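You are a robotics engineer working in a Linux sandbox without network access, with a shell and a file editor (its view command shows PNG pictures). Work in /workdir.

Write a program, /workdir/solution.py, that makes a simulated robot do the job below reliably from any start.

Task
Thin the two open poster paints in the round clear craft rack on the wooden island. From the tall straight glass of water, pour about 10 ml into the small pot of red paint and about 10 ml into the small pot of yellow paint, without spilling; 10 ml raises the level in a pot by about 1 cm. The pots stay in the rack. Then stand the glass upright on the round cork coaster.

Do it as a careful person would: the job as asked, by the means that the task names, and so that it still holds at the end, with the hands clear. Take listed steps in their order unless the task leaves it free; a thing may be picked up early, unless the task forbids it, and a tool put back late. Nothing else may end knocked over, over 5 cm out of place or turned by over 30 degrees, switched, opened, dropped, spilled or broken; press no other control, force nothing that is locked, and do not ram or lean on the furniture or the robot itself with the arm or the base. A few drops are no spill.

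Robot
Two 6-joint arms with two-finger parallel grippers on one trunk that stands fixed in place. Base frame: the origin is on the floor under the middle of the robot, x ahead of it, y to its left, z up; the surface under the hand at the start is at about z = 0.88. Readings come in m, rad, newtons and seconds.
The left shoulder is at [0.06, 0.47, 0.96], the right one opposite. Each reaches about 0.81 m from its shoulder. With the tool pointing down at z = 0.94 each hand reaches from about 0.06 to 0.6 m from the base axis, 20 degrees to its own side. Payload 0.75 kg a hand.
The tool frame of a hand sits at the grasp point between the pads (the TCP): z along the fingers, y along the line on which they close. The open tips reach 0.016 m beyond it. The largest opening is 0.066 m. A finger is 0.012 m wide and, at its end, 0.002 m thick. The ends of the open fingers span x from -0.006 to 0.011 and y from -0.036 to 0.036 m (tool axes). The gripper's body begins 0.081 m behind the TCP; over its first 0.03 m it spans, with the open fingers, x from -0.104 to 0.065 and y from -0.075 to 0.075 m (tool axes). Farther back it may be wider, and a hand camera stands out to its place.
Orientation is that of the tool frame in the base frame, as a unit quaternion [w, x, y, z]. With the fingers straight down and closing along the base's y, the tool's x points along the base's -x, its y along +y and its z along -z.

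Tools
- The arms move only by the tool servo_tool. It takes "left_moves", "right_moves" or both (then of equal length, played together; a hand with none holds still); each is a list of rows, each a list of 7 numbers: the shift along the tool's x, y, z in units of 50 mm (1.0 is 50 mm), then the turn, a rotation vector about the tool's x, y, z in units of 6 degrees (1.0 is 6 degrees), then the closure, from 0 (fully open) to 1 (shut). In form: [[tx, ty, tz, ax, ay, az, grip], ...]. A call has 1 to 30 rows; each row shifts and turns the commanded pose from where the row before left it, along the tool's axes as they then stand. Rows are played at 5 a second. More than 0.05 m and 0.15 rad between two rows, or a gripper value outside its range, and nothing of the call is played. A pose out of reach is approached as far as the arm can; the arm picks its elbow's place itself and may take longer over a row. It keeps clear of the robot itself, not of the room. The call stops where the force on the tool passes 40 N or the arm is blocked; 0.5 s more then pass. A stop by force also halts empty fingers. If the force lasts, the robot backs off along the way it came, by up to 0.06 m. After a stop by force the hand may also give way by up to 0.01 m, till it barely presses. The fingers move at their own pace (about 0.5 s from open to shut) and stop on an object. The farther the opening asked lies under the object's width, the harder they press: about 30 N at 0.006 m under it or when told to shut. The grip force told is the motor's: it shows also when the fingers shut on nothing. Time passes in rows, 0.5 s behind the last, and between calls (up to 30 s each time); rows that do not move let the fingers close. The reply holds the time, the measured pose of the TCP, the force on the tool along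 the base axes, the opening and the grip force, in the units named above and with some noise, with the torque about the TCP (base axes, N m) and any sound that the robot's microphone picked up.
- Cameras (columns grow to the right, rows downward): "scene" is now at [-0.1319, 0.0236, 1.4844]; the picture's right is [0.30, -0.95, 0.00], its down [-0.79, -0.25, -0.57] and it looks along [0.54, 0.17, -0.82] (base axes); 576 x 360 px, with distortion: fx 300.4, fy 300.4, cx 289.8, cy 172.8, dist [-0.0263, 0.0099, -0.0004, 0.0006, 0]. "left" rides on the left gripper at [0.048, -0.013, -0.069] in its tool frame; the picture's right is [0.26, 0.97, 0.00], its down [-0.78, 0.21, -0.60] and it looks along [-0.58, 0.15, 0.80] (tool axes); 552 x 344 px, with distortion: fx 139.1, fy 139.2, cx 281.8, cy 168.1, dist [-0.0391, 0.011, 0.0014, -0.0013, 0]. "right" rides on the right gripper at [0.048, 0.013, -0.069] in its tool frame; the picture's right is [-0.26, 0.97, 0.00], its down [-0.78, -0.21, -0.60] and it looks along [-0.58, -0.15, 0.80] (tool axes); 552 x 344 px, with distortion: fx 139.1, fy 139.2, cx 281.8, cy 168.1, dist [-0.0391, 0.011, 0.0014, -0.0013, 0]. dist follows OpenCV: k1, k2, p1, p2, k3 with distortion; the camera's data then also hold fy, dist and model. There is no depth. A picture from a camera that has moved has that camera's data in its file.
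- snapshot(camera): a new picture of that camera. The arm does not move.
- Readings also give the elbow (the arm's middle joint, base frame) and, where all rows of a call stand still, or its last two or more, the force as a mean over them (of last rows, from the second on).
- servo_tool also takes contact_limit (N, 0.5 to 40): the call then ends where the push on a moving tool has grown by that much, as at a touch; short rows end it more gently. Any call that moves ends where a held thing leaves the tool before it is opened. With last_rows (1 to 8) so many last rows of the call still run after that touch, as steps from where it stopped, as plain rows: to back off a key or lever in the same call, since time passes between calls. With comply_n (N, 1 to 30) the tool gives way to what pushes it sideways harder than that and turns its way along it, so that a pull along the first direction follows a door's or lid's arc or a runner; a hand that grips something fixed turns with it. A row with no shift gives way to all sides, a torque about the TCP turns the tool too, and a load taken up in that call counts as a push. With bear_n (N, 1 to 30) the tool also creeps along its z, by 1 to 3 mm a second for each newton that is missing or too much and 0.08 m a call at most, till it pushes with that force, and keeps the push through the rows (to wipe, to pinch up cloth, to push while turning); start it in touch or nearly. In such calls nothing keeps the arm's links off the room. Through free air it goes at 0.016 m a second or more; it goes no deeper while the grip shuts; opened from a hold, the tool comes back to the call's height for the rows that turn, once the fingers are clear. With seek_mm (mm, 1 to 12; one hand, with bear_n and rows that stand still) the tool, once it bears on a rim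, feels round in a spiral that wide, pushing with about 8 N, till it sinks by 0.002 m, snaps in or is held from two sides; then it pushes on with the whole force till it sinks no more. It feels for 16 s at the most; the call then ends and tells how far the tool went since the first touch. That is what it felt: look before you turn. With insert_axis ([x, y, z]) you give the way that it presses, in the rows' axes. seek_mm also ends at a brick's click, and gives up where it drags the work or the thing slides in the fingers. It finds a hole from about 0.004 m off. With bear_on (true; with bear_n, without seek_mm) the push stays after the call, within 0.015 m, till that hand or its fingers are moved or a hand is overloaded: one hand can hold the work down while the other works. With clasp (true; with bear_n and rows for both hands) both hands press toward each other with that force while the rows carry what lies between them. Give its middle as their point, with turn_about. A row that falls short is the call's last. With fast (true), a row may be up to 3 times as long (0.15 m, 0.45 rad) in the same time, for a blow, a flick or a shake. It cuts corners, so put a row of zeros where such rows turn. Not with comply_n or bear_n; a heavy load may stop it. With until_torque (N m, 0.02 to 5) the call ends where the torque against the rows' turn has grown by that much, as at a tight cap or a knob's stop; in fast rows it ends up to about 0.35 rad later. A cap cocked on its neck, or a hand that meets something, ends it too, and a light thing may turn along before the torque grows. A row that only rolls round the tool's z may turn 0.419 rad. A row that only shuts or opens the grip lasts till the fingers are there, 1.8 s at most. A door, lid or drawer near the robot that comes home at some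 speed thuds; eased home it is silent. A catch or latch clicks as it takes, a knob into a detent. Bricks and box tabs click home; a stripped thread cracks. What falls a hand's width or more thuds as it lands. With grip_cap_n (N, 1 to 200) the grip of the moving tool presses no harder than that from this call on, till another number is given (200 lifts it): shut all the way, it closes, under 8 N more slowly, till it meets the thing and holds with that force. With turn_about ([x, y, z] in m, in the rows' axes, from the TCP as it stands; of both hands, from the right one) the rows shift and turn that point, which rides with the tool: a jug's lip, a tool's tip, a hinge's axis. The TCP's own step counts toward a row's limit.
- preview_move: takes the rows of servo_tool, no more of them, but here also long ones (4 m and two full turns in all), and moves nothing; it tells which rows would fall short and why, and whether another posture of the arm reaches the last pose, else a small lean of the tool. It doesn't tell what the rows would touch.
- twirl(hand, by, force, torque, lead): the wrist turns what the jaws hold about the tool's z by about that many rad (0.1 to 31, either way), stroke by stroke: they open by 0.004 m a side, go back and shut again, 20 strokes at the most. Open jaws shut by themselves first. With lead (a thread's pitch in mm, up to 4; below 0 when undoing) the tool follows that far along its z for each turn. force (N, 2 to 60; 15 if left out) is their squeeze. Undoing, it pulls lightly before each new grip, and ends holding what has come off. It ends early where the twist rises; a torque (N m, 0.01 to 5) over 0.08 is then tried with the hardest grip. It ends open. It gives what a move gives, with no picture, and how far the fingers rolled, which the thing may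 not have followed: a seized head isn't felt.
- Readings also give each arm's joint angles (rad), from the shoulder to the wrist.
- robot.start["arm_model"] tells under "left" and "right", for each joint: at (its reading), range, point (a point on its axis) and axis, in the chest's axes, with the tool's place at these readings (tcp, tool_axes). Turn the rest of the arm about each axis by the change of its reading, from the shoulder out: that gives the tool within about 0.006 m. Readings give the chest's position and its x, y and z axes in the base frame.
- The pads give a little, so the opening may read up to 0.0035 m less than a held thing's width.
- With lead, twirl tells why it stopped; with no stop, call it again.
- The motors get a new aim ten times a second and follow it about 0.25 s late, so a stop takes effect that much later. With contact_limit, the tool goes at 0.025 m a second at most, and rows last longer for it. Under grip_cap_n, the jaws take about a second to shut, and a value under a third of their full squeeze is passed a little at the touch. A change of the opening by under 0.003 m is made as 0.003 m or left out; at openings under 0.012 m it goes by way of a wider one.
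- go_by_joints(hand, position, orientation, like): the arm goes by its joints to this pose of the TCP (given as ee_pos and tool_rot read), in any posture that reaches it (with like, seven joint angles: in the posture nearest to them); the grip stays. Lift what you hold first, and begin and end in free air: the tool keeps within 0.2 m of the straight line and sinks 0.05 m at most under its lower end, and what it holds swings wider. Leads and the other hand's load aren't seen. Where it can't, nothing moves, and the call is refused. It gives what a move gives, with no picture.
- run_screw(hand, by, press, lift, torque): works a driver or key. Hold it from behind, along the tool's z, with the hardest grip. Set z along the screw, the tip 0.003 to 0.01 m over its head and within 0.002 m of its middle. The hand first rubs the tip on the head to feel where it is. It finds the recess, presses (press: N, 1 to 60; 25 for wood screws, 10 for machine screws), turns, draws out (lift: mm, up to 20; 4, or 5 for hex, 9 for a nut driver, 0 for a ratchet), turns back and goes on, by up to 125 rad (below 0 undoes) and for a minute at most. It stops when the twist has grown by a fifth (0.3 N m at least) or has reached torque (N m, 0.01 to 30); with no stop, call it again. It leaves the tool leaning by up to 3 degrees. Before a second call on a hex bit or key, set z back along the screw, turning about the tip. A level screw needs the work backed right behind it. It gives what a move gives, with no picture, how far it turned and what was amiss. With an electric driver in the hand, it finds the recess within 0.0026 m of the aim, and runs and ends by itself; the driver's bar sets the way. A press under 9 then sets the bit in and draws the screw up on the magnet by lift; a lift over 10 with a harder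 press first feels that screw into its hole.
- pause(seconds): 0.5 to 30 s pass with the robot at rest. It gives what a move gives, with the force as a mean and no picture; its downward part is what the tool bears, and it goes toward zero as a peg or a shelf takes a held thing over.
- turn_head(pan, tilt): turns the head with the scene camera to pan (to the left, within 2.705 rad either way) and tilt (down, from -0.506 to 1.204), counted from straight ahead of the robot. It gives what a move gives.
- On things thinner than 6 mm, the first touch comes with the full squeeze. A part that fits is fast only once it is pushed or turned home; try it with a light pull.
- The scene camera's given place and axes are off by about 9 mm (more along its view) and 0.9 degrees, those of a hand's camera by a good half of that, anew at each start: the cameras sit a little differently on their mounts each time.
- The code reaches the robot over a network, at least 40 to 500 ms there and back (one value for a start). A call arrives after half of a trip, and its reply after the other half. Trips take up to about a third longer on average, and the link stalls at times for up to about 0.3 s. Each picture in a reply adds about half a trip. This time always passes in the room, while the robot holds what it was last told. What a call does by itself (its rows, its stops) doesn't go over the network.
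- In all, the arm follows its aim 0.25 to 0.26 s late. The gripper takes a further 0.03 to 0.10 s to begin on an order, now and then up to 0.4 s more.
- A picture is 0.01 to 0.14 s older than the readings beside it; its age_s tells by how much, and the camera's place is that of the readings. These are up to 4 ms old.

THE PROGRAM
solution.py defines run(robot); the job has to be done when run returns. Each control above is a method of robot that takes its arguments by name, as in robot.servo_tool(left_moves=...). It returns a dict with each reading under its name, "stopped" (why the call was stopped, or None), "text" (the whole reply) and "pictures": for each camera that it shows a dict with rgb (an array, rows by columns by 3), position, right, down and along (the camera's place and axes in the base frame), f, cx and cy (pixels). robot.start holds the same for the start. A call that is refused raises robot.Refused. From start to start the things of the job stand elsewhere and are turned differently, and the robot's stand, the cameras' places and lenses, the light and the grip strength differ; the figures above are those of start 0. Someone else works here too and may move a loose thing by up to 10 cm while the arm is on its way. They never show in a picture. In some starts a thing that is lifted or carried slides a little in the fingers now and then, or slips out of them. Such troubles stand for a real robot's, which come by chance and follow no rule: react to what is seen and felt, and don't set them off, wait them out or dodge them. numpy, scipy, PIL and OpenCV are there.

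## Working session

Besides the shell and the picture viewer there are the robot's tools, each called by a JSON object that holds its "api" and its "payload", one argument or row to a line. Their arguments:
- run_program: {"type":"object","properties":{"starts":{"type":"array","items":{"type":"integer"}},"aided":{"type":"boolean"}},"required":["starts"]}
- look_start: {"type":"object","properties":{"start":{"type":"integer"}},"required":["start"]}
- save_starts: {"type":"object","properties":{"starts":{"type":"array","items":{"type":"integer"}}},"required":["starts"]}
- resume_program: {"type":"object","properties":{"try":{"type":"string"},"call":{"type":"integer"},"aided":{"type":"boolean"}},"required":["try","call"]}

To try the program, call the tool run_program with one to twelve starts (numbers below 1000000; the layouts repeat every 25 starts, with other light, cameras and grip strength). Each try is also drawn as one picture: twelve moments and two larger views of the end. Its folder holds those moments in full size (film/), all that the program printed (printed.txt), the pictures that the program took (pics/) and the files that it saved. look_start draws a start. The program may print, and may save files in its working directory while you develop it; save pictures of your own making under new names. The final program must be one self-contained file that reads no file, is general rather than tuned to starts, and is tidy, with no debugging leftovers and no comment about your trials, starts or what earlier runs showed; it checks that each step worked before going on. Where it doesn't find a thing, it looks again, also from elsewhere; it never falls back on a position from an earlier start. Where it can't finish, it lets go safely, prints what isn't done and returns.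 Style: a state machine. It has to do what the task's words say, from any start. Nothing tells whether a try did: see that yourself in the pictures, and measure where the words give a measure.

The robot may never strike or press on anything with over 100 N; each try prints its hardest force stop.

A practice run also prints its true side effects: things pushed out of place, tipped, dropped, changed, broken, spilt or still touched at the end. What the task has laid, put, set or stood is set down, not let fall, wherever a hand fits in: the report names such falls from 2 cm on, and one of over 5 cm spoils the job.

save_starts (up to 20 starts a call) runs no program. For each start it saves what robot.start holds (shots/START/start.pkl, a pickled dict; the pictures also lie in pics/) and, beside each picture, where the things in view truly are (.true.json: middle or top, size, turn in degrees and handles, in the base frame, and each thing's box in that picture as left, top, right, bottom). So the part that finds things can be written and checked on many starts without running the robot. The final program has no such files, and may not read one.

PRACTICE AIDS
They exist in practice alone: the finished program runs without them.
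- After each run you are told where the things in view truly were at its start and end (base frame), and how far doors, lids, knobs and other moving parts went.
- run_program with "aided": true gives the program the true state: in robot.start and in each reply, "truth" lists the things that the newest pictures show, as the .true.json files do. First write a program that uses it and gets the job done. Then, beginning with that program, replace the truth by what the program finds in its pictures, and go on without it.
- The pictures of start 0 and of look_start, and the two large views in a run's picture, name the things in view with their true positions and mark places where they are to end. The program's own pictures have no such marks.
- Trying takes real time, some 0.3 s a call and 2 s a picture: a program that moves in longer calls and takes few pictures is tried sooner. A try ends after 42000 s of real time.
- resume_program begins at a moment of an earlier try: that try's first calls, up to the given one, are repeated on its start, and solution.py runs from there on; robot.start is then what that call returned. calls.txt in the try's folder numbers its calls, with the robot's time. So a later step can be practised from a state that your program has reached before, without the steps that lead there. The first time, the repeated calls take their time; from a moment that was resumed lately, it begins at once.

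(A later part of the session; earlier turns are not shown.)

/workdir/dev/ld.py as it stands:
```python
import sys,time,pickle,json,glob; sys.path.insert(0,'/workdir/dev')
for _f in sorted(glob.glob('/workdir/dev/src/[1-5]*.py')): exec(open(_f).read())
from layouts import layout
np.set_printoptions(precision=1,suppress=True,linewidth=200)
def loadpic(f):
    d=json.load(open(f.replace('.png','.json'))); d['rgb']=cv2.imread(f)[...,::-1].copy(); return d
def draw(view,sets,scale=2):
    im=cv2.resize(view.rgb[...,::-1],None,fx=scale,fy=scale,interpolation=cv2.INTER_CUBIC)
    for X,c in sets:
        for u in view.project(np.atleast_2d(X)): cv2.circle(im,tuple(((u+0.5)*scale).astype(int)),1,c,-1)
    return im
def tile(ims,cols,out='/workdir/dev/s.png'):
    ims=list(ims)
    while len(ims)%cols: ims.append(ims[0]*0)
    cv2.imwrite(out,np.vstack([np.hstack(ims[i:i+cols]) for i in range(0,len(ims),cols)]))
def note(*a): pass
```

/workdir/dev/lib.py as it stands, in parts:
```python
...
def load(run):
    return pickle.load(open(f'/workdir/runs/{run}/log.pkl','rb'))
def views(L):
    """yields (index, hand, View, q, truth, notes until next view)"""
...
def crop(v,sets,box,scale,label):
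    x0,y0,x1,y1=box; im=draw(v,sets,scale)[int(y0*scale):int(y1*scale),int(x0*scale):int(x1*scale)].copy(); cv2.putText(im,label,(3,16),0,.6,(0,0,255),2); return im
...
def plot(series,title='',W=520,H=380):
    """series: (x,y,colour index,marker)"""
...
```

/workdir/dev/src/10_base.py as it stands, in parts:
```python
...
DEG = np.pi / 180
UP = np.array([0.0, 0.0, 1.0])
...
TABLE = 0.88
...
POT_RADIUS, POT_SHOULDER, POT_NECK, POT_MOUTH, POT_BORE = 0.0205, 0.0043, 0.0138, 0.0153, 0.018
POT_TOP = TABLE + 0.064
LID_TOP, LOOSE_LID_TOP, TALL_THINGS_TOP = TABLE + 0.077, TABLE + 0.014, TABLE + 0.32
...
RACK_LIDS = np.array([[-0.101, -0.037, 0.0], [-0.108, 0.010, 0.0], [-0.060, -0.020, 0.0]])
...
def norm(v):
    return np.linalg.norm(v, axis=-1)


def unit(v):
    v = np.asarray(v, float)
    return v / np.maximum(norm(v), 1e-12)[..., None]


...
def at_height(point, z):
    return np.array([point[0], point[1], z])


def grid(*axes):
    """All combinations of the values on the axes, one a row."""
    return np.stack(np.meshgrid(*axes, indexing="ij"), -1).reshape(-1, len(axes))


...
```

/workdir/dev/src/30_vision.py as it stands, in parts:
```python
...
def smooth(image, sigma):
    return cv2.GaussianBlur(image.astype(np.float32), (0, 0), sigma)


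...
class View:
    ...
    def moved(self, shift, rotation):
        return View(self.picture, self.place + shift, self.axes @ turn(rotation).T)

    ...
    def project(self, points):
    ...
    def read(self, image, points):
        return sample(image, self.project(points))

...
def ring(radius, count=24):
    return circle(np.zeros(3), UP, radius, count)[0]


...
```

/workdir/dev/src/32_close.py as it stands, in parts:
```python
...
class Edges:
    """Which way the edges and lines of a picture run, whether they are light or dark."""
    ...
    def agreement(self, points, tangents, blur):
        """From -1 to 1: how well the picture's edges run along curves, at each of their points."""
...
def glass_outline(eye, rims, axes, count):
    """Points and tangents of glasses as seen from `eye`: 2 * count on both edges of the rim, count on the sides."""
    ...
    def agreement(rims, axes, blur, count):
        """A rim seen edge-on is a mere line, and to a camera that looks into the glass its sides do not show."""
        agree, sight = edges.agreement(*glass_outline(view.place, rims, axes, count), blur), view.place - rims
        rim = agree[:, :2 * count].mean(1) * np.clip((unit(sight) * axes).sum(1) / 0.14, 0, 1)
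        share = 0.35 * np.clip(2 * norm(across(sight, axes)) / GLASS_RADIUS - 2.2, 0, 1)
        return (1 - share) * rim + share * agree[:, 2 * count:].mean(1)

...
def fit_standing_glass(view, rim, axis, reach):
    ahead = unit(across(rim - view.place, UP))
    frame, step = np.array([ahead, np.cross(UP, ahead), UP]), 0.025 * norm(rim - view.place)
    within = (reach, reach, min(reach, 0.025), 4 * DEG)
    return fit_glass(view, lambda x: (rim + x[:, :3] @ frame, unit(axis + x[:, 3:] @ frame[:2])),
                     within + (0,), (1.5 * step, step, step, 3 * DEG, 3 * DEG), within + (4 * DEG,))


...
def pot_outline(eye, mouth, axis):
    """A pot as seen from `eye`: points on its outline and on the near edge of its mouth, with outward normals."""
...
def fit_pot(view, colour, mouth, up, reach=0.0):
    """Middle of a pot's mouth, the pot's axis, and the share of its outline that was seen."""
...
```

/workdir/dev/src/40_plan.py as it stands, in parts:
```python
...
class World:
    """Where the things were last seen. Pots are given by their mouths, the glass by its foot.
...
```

View /workdir/dev/s.png

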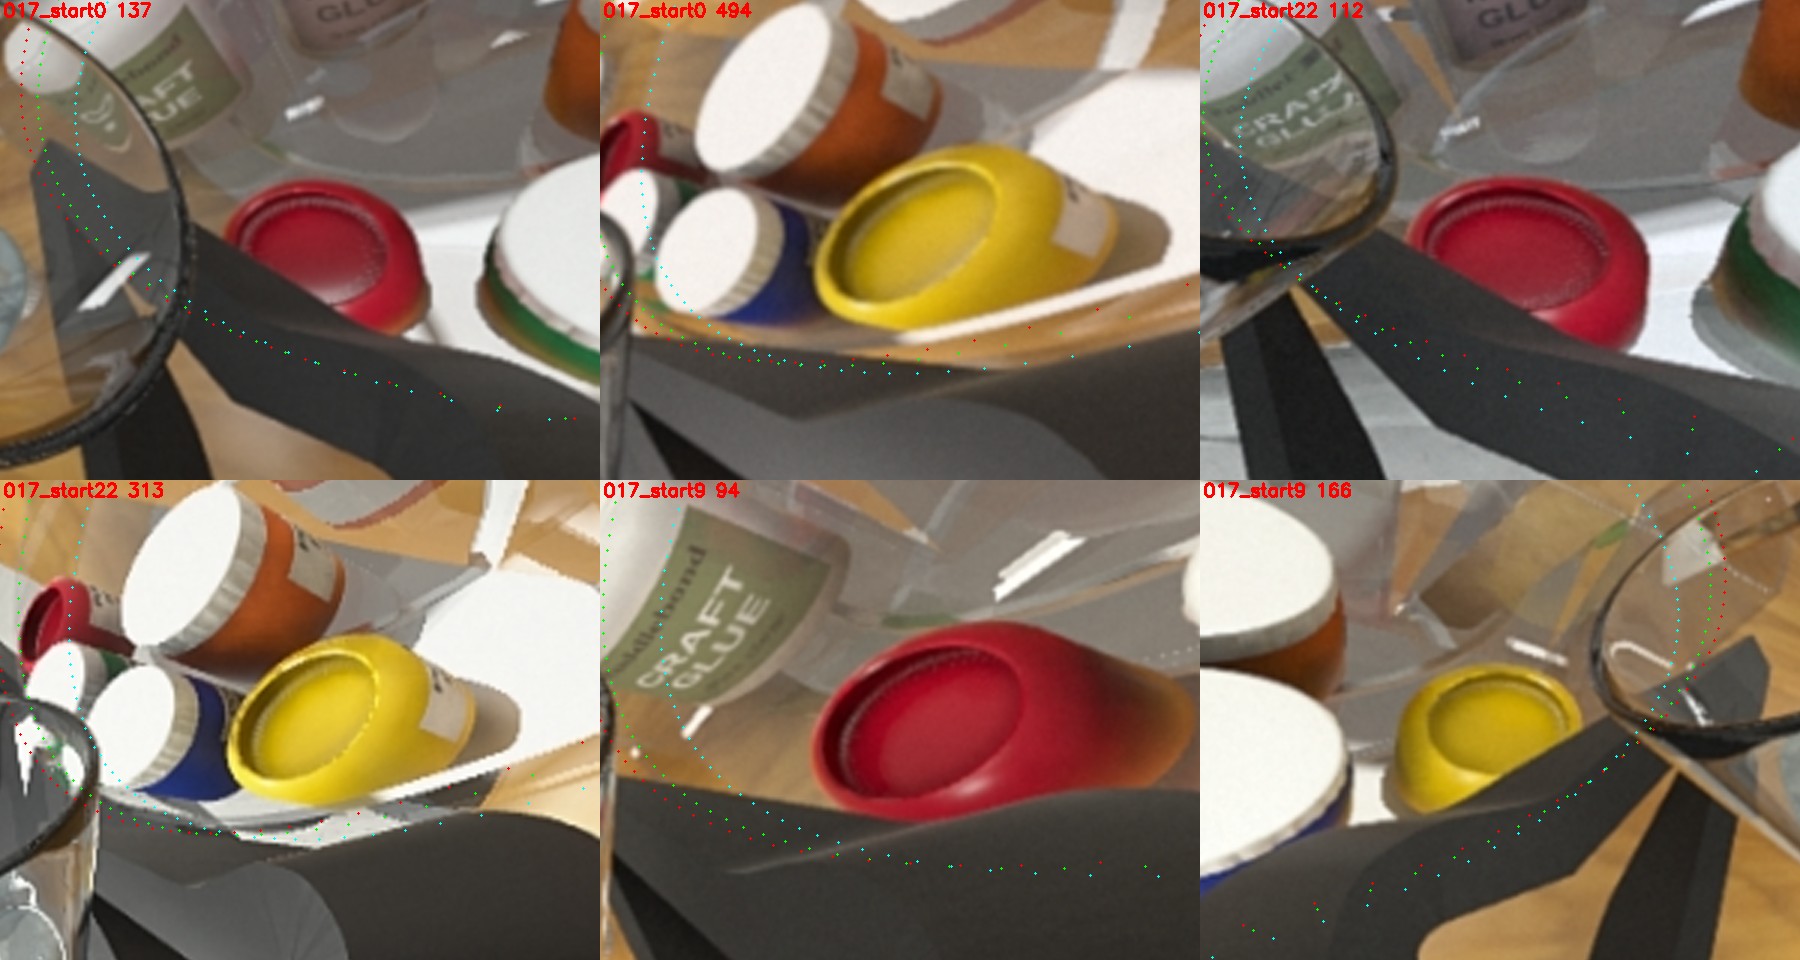

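```bash
cd /workdir; python - <<'E'
exec(open('/workdir/dev/lib.py').read())
ims=[]
for r,want in (('017_start1',(31,)),('017_start2',(283,284,285,307,308))):
  for i,h,v,q,T,N in views(load(r)):
    R=[n for n in N if n[0]=='rim' and n[3]<0.43]
    if R:
        n=R[0]; rim=np.array(n[1])*1e-3; ax=unit(np.r_[np.array(n[2])*DEG,1]); P,Tg=glass_outline(v.place,rim[None],ax[None],32); ag=Edges(v).agreement(P,Tg,1.2)[0]
        print(r,i,n[3],ag[:64].mean(),ag[64:].mean(),(unit(v.place-rim)@ax))
        ims.append(crop(v,[(P[0][ag>0.3],(0,255,0)),(P[0][ag<=0.3],(0,0,255))],(130,20,400,260),3.5,r+' %d'%i)); break
tile(ims,2)
E
grep " rim \| sight " runs/017_start2/say.txt | tail -22 | cut -c1-100 | head -8
```

```text
017_start1 31 0.416 0.301638260724909 0.6271235309683876 0.30676556460589127
017_start2 309 0.314 0.23605055663571345 0.4573469168149312 0.1758347366871997
 120.7  578 #252 rim [ 408.244   16.084 1028.248] [0.848 2.796] 0.481 True
 149.2  617 #277 sight [-27.936  16.281  10.368] [-0.061 -5.26 ] 0.515 True
 175.3  651 #301 sight [-28.846  15.537  10.775] [ 0.242 -5.496] 0.511 True
 181.2  660 #310 rim [ 458.198   17.058 1021.348] [ 1.285 -3.4  ] 0.314 True
 216.1  700 #340 sight [-3.258 -2.286  9.882] [ 1.601 -3.338] 0.486 True
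 222.0  707 #349 rim [ 452.05    10.471 1023.43 ] [ 2.34 -3.51] 0.328 True
 256.9  740 #379 sight [-0.032 -0.825  9.04 ] [ 1.757 -3.301] 0.496 True
 262.8  747 #388 rim [ 440.379   10.08  1025.298] [ 2.22  -2.215] 0.319 True
```

View /workdir/dev/s.png

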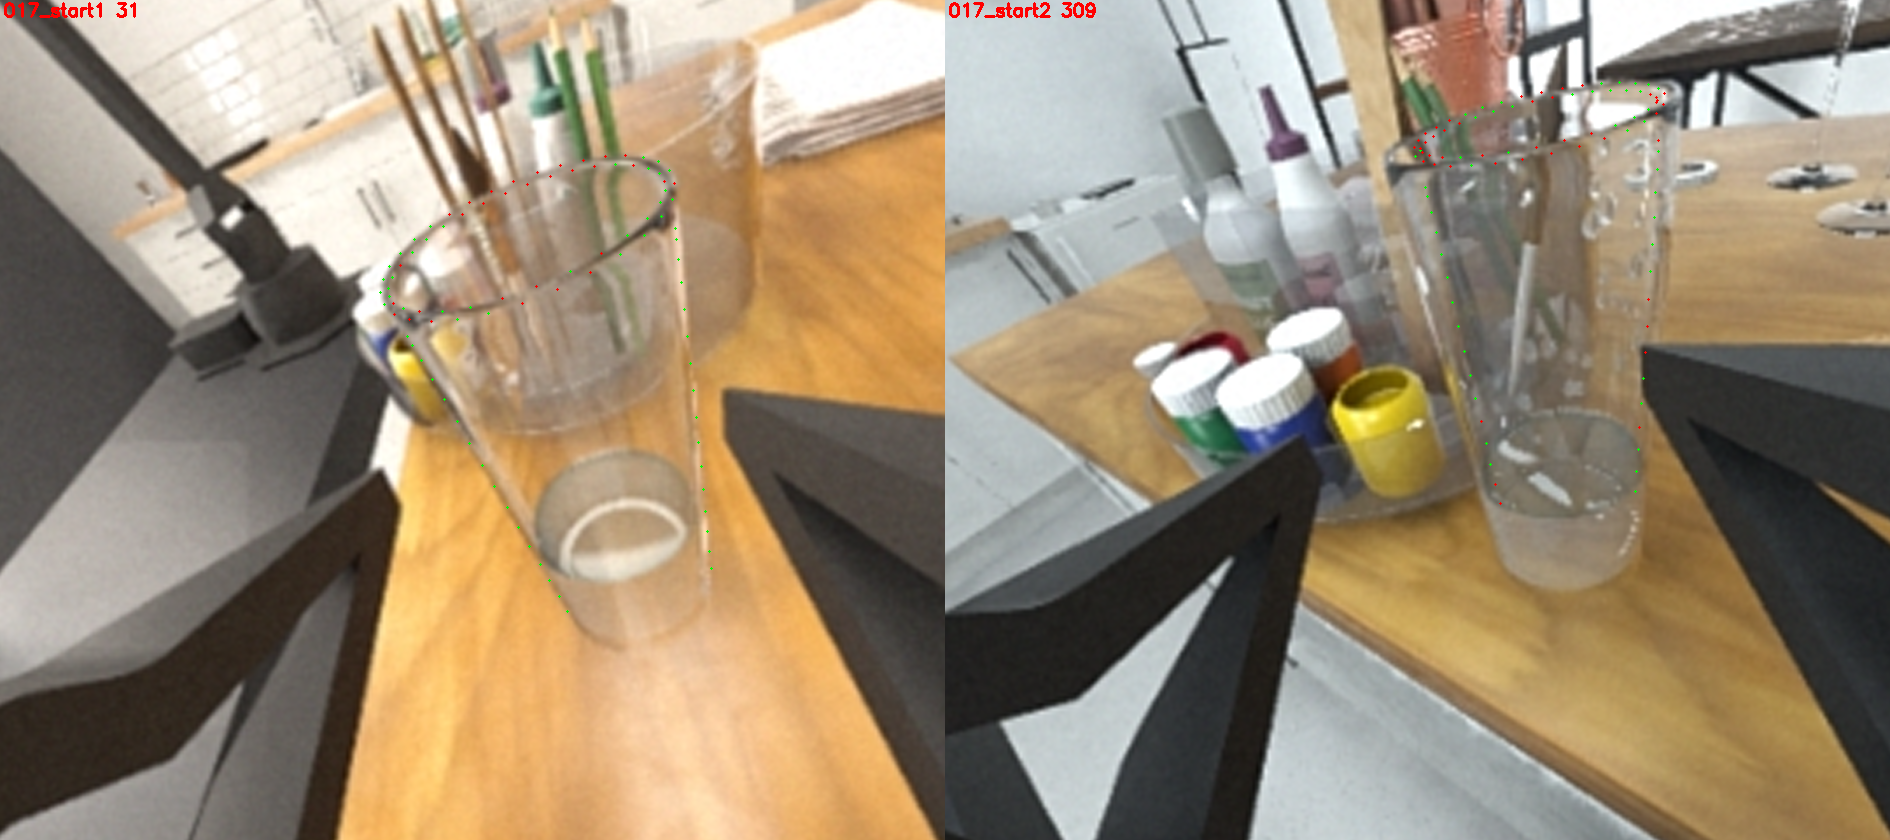

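```bash
cd /workdir; python - <<'E'
exec(open('/workdir/dev/lib.py').read())
ims=[]
w=World({'red':np.array([0.421,0.264,POT_TOP]),'yellow':np.array([0.421,0.117,POT_TOP])},0.0)
for i,h,v,q,T,N in views(load('017_start2')):
    if i==309:
        m,ax,seen=fit_pot(v,'yellow',w.pots['yellow']+[0.015,-0.02,0],UP,0.04); d=m-w.pots['yellow']; print(d*1e3,ax/DEG,seen,v.place*1e3)
        white=smooth(v.rgb,0.6).min(2); lids=np.array([at_height(w.pivot+l,LID_TOP) for l in RACK_LIDS])
        sh=d+grid(*[np.arange(-0.02,0.021,0.0015)]*2,np.arange(-0.012,0.013,0.0015))
        P=lids[None,:,None]+sh[:,None,None]; sc=(v.read(white,P+ring(0.017))-v.read(white,P+ring(0.022))).mean((1,2)); d=sh[sc.argmax()]; print(d*1e3)
        sets=[(np.vstack([l+ring(0.0195) for l in lids]+[w.pots['yellow']+ring(POT_MOUTH)])+d,(255,0,0))]+[(at_height(w.pivot,TABLE+z)+d+ring(0.139,90),c) for z,c in((0.012,(255,255,0)),(0.05,(0,255,0)),(0.065,(0,0,255)))]
        ims=[crop(v,S,(170,60,300,185),7,'') for S in ([],sets)]
        rim,ax,s=fit_standing_glass(v,np.array([0.408,0.049,1.04]),UP,0.07); print(rim*1e3,ax/DEG,s)
tile(ims,2)
E
```

```text
[ 14.9 -18.5  -1.3] [-0.2 -6.1 57. ] 0.7727272727272727 [ 323.8  -55.5 1047.3]
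[ 18.9 -23.5   3.2]
[ 441.5   13.5 1024.3] [ 2.  -1.7 57.2] 0.3094927815211434
```

View /workdir/dev/s.png

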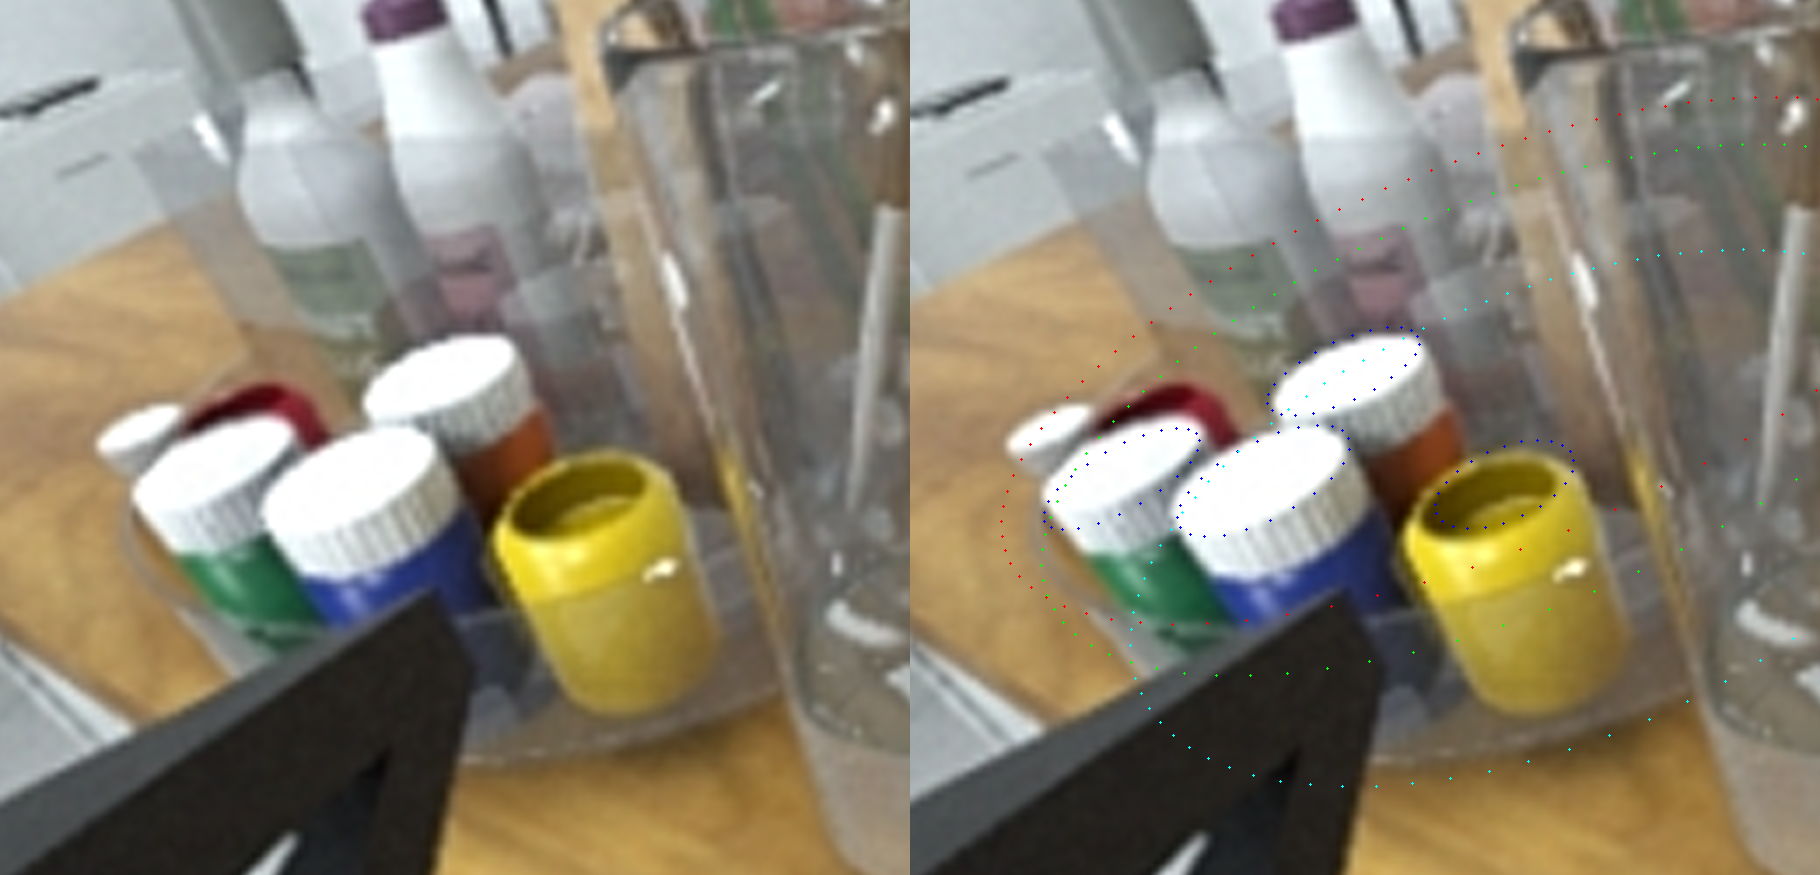

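```bash
cd /workdir; python - <<'E'
exec(open('/workdir/dev/lib.py').read())
v=[x[2] for x in views(load('017_start2')) if x[0]==309][0]
px=lambda *p: np.array(p,float)/7+[170,60]-0.5
C=np.array([[0.389,0.206,0.957],[0.397,0.159,0.957],[0.438,0.176,0.957],[0.421,0.117,0.944]]); piv=np.array([0.498,0.195,TABLE])
cu=px((214,471),(352,478),(442,381),(578,497))
top=px((120,520),(137,572),(175,605),(470,615),(520,607),(560,598),(620,582),(245,352),(190,402)); fl=px((470,765),(560,757),(650,735),(770,695))
m,ax,seen=fit_pot(v,'yellow',C[3]+[0.015,-0.02,0],UP,0.04); po=v.project(pot_outline(v.place,m,ax)[0])
def dist(vv,pts,X):
    U=vv.project(X); d=norm(pts[:,None]-U[None]); i=d.argmin(1); t=unit(U[(i+1)%len(U)]-U[i-1]); e=pts-U[i]; return e[:,0]*t[:,1]-e[:,1]*t[:,0]
def res(x):
    vv=v.moved(x[:3]*1e-3,x[3:6]*1e-2)
    return np.r_[(vv.project(C)-cu).ravel()/0.7,dist(vv,top,piv+x[7]*1e-3*UP+ring(x[6]*1e-3,720)),dist(vv,fl,piv+0.012*UP+ring(x[6]*1e-3,720)),(vv.project(pot_outline(vv.place,C[3],UP)[0])-po)[::6].ravel()/1.0,x[3:6]/10]
r=least_squares(res,[-15,20,0,0,0,0,138,55.]); print(r.x,np.abs(r.fun).max(),np.sqrt(np.diag(np.linalg.inv(r.jac.T@r.jac))))
E
```

```text
[-21.9  12.1   5.6  -4.5  -5.9   3.4 135.1  58.1] 1.4246088242838288 [4.3 2.2 2.8 0.8 1.6 1.3 1.2 1. ]
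```

```bash
cd /workdir; python - <<'E'
exec(open('/workdir/dev/lib.py').read())
S=[]
for k,r in enumerate(sorted(glob.glob('runs/01[67]_*/log.pkl'))):
    L=pickle.load(open(r,'rb')); last={}; D=[]; st=''
    for i,e in enumerate(L):
        if e[0]=='note' and e[1][0]=='STATE': st=e[1][1]
        if e[0]=='servo_tool':
            h='left' if 'left_moves' in e[1] else 'right'; rep=e[2]; z=rep[h+'_ee_pos'][2]
            low=i+2<len(L) and L[i+2][0]=='note' and L[i+2][1][0]=='lower'
            if h in last: D.append((np.clip(z-last[h],-0.03,0.03)*1e3,rep[h+'_ft_force'][2],st=='aim',low,rep[h+'_finger_gap']<0.064))
            last[h]=z
    D=np.array(D,float); S.append((k,D)); print(k,r)
tile([plot([(D[m(D),0],D[m(D),1],k,'v') for k,D in S],t) for t,m in (('aim',lambda D:D[:,2]>0),('lower',lambda D:D[:,3]>0),('other held',lambda D:(D[:,2]==0)&(D[:,3]==0)&(D[:,4]>0)))],3)
E
grep -h -B1 " lower " runs/017_start{0,9,22}/say.txt | cut -c1-130 | head -40
```

```text
0 runs/016_start0/log.pkl
1 runs/016_start9/log.pkl
2 runs/017_start0/log.pkl
3 runs/017_start1/log.pkl
4 runs/017_start2/log.pkl
5 runs/017_start22/log.pkl
6 runs/017_start3/log.pkl
7 runs/017_start9/log.pkl
 110.3  154 #191 play left 3 [ 1.223  0.642  1.086 -1.007  0.913 -1.911] [-3.475  2.585 -6.383 11.599  3.015 -9.069] 0.056 None
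 110.3  154 #192 lower [ 0.672 -0.816 14.209]
 111.6  156 #194 play left 3 [ 1.223  0.648  1.096 -1.018  0.906 -1.894] [ -3.475   4.369  -9.219  12.029   4.877 -10.586] 0.056 N
 111.6  156 #195 lower [ 0.919 -0.938  8.109]
 112.8  160 #197 play left 3 [ 1.223  0.648  1.114 -1.031  0.897 -1.871] [-3.475 -0.218 -3.436 10.576  4.444 -6.087] 0.056 None
 112.8  160 #198 lower [0.671 0.054 2.895]
 114.1  162 #200 play left 3 [ 1.223  0.649  1.119 -1.042  0.888 -1.859] [ -3.475  -4.166 -10.052  11.234   3.723 -12.573] 0.056 N
 114.1  162 #201 lower [ 0.922 -0.932  1.992]
 115.3  164 #203 play left 3 [ 1.225  0.649  1.124 -1.061  0.881 -1.848] [ -1.475  -9.463 -16.085   3.998   4.72  -20.043] 0.056 N
 115.3  164 #204 lower [ 0.763 -2.183  2.692]
--
 196.3  315 #358 play left 3 [ 1.281  0.552  1.421 -1.562  0.822 -1.34 ] [-2.532 -3.355 -5.277 16.324 -2.136 -9.083] 0.057 None
 196.3  315 #359 lower [-0.572  0.447 13.419]
 197.6  316 #361 play left 3 [ 1.281  0.562  1.426 -1.576  0.824 -1.319] [-2.532 -1.804 -7.255 16.596 -0.363 -9.097] 0.057 None
 197.6  316 #362 lower [-0.259  0.361  7.331]
 198.8  318 #364 play left 3 [ 1.281  0.569  1.435 -1.59   0.824 -1.299] [-2.532 -3.523 -4.802 16.704 -0.803 -9.88 ] 0.057 None
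 198.8  318 #365 lower [-0.413  0.788  1.361]
 200.0  319 #367 play left 3 [ 1.281  0.574  1.442 -1.606  0.824 -1.279] [ -2.532  -7.508  -3.921  14.641  -1.451 -10.421] 0.057 N
 200.0  319 #368 lower [-0.498  0.849 -2.331]
 201.3  321 #370 play left 3 [ 1.281  0.576  1.447 -1.627  0.826 -1.258] [ -2.532 -14.754  -4.614   7.396  -0.298  -9.71 ] 0.057 N
 201.3  321 #371 lower [-0.306  0.661 -2.613]
 202.6  322 #373 play left 3 [ 1.279  0.579  1.449 -1.644  0.827 -1.243] [ -4.532 -21.256  -7.886   3.96   -0.336 -14.739] 0.057 N
 202.6  322 #374 lower [ 0.954  0.604 -2.919]
--
 309.3  483 #560 play right 3 [0.424 0.325 1.777 1.864 0.649 1.086] [-3.245 -1.817  1.042 -1.049  1.484 -0.121] 0.06 None
 309.3  483 #561 lower [-0.636  3.673 12.9  ]
 310.6  485 #563 play right 3 [0.424 0.333 1.782 1.881 0.651 1.063] [-3.245 -3.916 -1.141 -5.727 -1.707  4.113] 0.06 None
 310.6  485 #564 lower [-0.229  3.52   8.2  ]
 311.8  487 #566 play right 3 [0.424 0.342 1.792 1.904 0.658 1.033] [-3.245 -5.304  2.069 -3.892 -0.218  0.809] 0.06 None
 311.8  487 #567 lower [-0.967  3.371  2.01 ]
 313.1  489 #569 play right 3 [0.424 0.347 1.798 1.925 0.663 1.011] [ -3.245 -10.978   1.67   -3.529  -1.031   4.954] 0.06 None
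 313.1  489 #570 lower [-0.994  3.222 -0.668]
 314.3  492 #572 play right 3 [0.424 0.353 1.799 1.948 0.674 0.988] [ -3.245 -15.933  -3.338  -0.628   3.87    7.537] 0.06 None
 314.3  492 #573 lower [-0.573  4.062 -0.981]
 315.6  494 #575 play right 3 [0.426 0.356 1.801 1.97  0.681 0.962] [ -1.245 -24.163  -6.954   1.818   4.502   6.55 ] 0.06 None
 315.6  494 #576 lower [-0.667  5.224 -0.538]
--
 139.0  222 #245 play right 3 [ 0.545  0.515  1.515 -1.482  1.26  -1.155] [  0.034  -1.616  -0.279  17.284 -10.994  -3.113] 0.059 
 139.0  222 #246 lower [-0.795  0.258 15.399]
 140.2  224 #248 play right 3 [ 0.545  0.527  1.517 -1.487  1.26  -1.14 ] [ 0.034  1.237 -4.685 17.089 -9.92  -4.355] 0.059 None
```

View /workdir/dev/s.png

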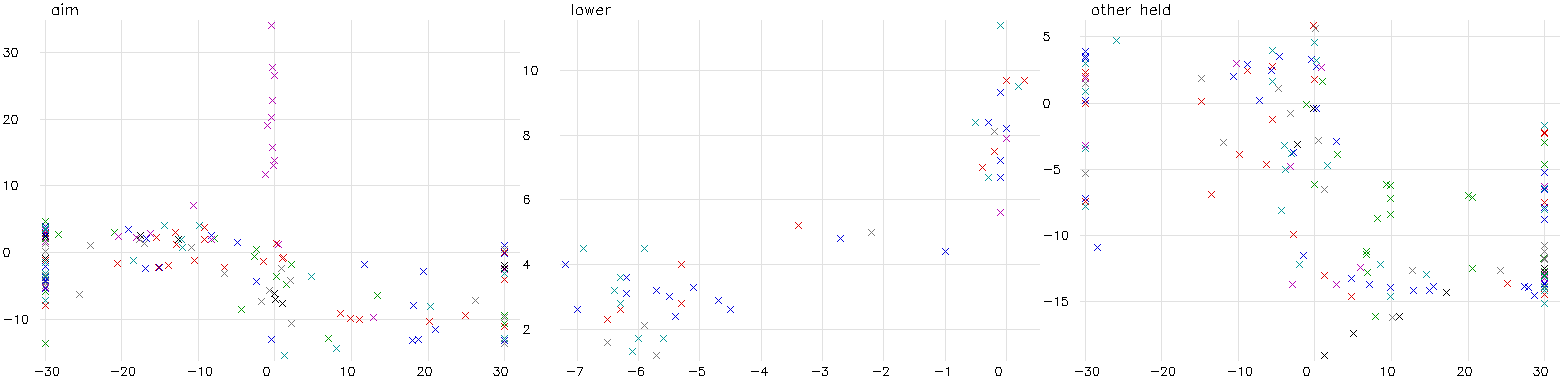

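```bash
cd /workdir; grep -v " play \| route \|stance\|lower\|STATE" runs/017_start0/say.txt | cut -c1-110 | sed -n '14,72p'; python dev/ev.py 017_start0 95 150 >/dev/null
```

```text
  34.8   34 #50 aside [-1.159 -0.547 14.022]
  38.0   38 #57 rim [ 377.554  -73.258 1028.62 ] [-2.12  -2.105] 0.68 True
  38.0   38 #58 aside [ 0.365 -0.67  -5.174]
  40.1   41 #63 hold [ 35.465  -0.875 -12.806] [ 56.058  -0.55  -11.833] 0.679
  42.3   45 #68 hold [ 35.53   -0.94  -12.804] [ 56.052  -0.571 -11.859] 0.689
  46.0   50 #73 hold [ 35.515  -0.95  -12.786] [ 56.003  -0.743 -12.077] 0.7
  46.0   51 #76 way -76.0 85.0 0.021 1.0 5.237
  55.7   65 #84 hold [ 22.636  -1.236 -23.588] [ 51.972  -2.009 -24.034] 0.696
  55.7   65 #85 sight pot [13.946  4.72  -3.864] 0.303
  55.7   65 #86 sight pot [13.905  4.719 -3.788] 0.303
  58.6   69 #91 hold [ 22.512  -1.132 -23.585] [ 51.846  -2.083 -24.299] 0.7
  58.6   69 #92 sight pot [19.83   3.492 -6.422] 0.5
  58.6   70 #93 way -96.0 80.0 0.021 1.0 -0.399
  65.2   79 #98 hold [ 22.732  -1.143 -23.704] [ 52.12   -2.18  -23.698] 0.712
  65.2   79 #99 pot red [319.552 247.288 952.075] [-0.311 -0.366] 0.212
  65.2   79 #100 TROUBLE the red pot was lost from sight
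  69.2   86 #108 hold [ 22.395  -1.067 -23.769] [ 51.55   -1.734 -24.947] 0.685
  69.2   86 #111 way -100.0 85.0 0.021 1.0 -0.559
  71.5   90 #117 hold [ 22.811  -1.273 -23.842] [ 52.222  -1.965 -23.491] 0.689
  71.5   91 #118 sight pot [-44.49   -6.162 156.285] 0.045
  71.5   91 #119 sight pot [ 24.601 -91.73  -81.881] 0.106
  74.5   95 #124 hold [ 22.725  -1.12  -23.837] [ 52.086  -1.969 -23.789] 0.691
  74.5   95 #125 sight pot [-16.977   1.664  24.575] 0.091
  74.5   96 #126 sight pot [ 11.91    1.915 -33.031] 0.091
  77.8  101 #131 hold [ 22.826  -1.196 -23.777] [ 52.262  -1.966 -23.402] 0.686
  77.8  101 #132 sight pot [-12.025   3.565   6.587] 0.379
  77.8  101 #133 way -96.0 80.0 0.021 1.0 -0.045
  81.8  107 #138 hold [ 22.888  -1.16  -23.82 ] [ 52.224  -1.872 -23.494] 0.694
  81.8  107 #139 pot red [323.743 246.136 938.824] [ 0.599 -1.113] 0.515
  81.8  107 #140 miss [-17.491   1.829  63.402]
  84.7  112 #145 hold [ 22.845  -1.298 -23.847] [ 52.139  -2.154 -23.659] 0.698
  84.7  112 #146 pot red [321.82  246.76  938.785] [-0.102 -0.385] 0.348
  84.7  112 #147 TROUBLE the red pot was lost from sight
  89.3  119 #155 hold [ 22.426  -1.336 -23.861] [ 51.644  -2.323 -24.705] 0.693
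  89.3  119 #158 way -96.0 80.0 0.021 1.0 -0.239
  91.5  123 #164 hold [ 21.401  -1.928 -26.016] [ 52.124  -3.247 -23.567] 0.68
  91.5  123 #165 sight pot [ 5.706 -0.641 -4.104] 0.348
  91.5  123 #166 sight pot [ 5.256 -0.612 -3.229] 0.348
  94.4  128 #171 hold [ 18.336  -1.668 -29.12 ] [ 49.939  -2.809 -27.946] 0.697
  94.4  128 #172 sight pot [ 8.695 -2.139 -4.702] 0.424
  94.4  128 #175 relay [ 0.385 -0.066  0.88 ] 0.027 33
 103.0  143 #183 hold [ 14.285  -1.21  -32.971] [ 48.371  -3.171 -30.546] 0.735
 121.1  174 #211 rim [ 368.322  -63.127 1032.838] [-3.422 -0.449] 0.766 True
 124.3  178 #220 sight [ 0.225 -2.791  8.137] [-2.729 -0.369] 0.673 True
 128.1  184 #227 rim [ 366.114  -64.913 1029.385] [-2.63  -1.252] 0.591 True
 130.3  188 #232 rim [ 365.359  -65.821 1027.315] [-1.892 -2.278] 0.6 True
 130.3  188 #233 aside [-1.649  1.874 42.088]
 132.1  191 #238 rim [ 365.791  -64.671 1027.747] [-2.104 -2.174] 0.605 True
 132.1  191 #239 aside [-1.811 -1.432 26.929]
 133.7  194 #244 rim [ 364.715  -64.946 1028.043] [-2.025 -2.059] 0.624 True
 133.7  194 #245 aside [ 1.961  0.018 24.659]
 135.2  197 #250 rim [ 365.896  -63.85  1029.144] [-2.583 -1.98 ] 0.668 True
 135.2  197 #251 aside [-4.145 -0.277 14.562]
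 138.5  202 #258 rim [ 366.334  -62.895 1027.768] [-2.097 -2.125] 0.705 True
 138.5  202 #259 aside [-1.714 -0.722 -4.334]
 140.5  206 #264 hold [ 33.553  -0.466 -11.914] [ 56.149  -0.036 -11.407] 0.693
 142.6  211 #269 hold [ 33.321  -0.047 -11.867] [ 56.007   0.578 -12.07 ] 0.69
 146.4  219 #274 hold [ 33.536  -0.443 -12.114] [ 56.106  -0.001 -11.614] 0.697
 146.4  219 #277 way -80.0 85.0 0.021 1.0 6.018
```

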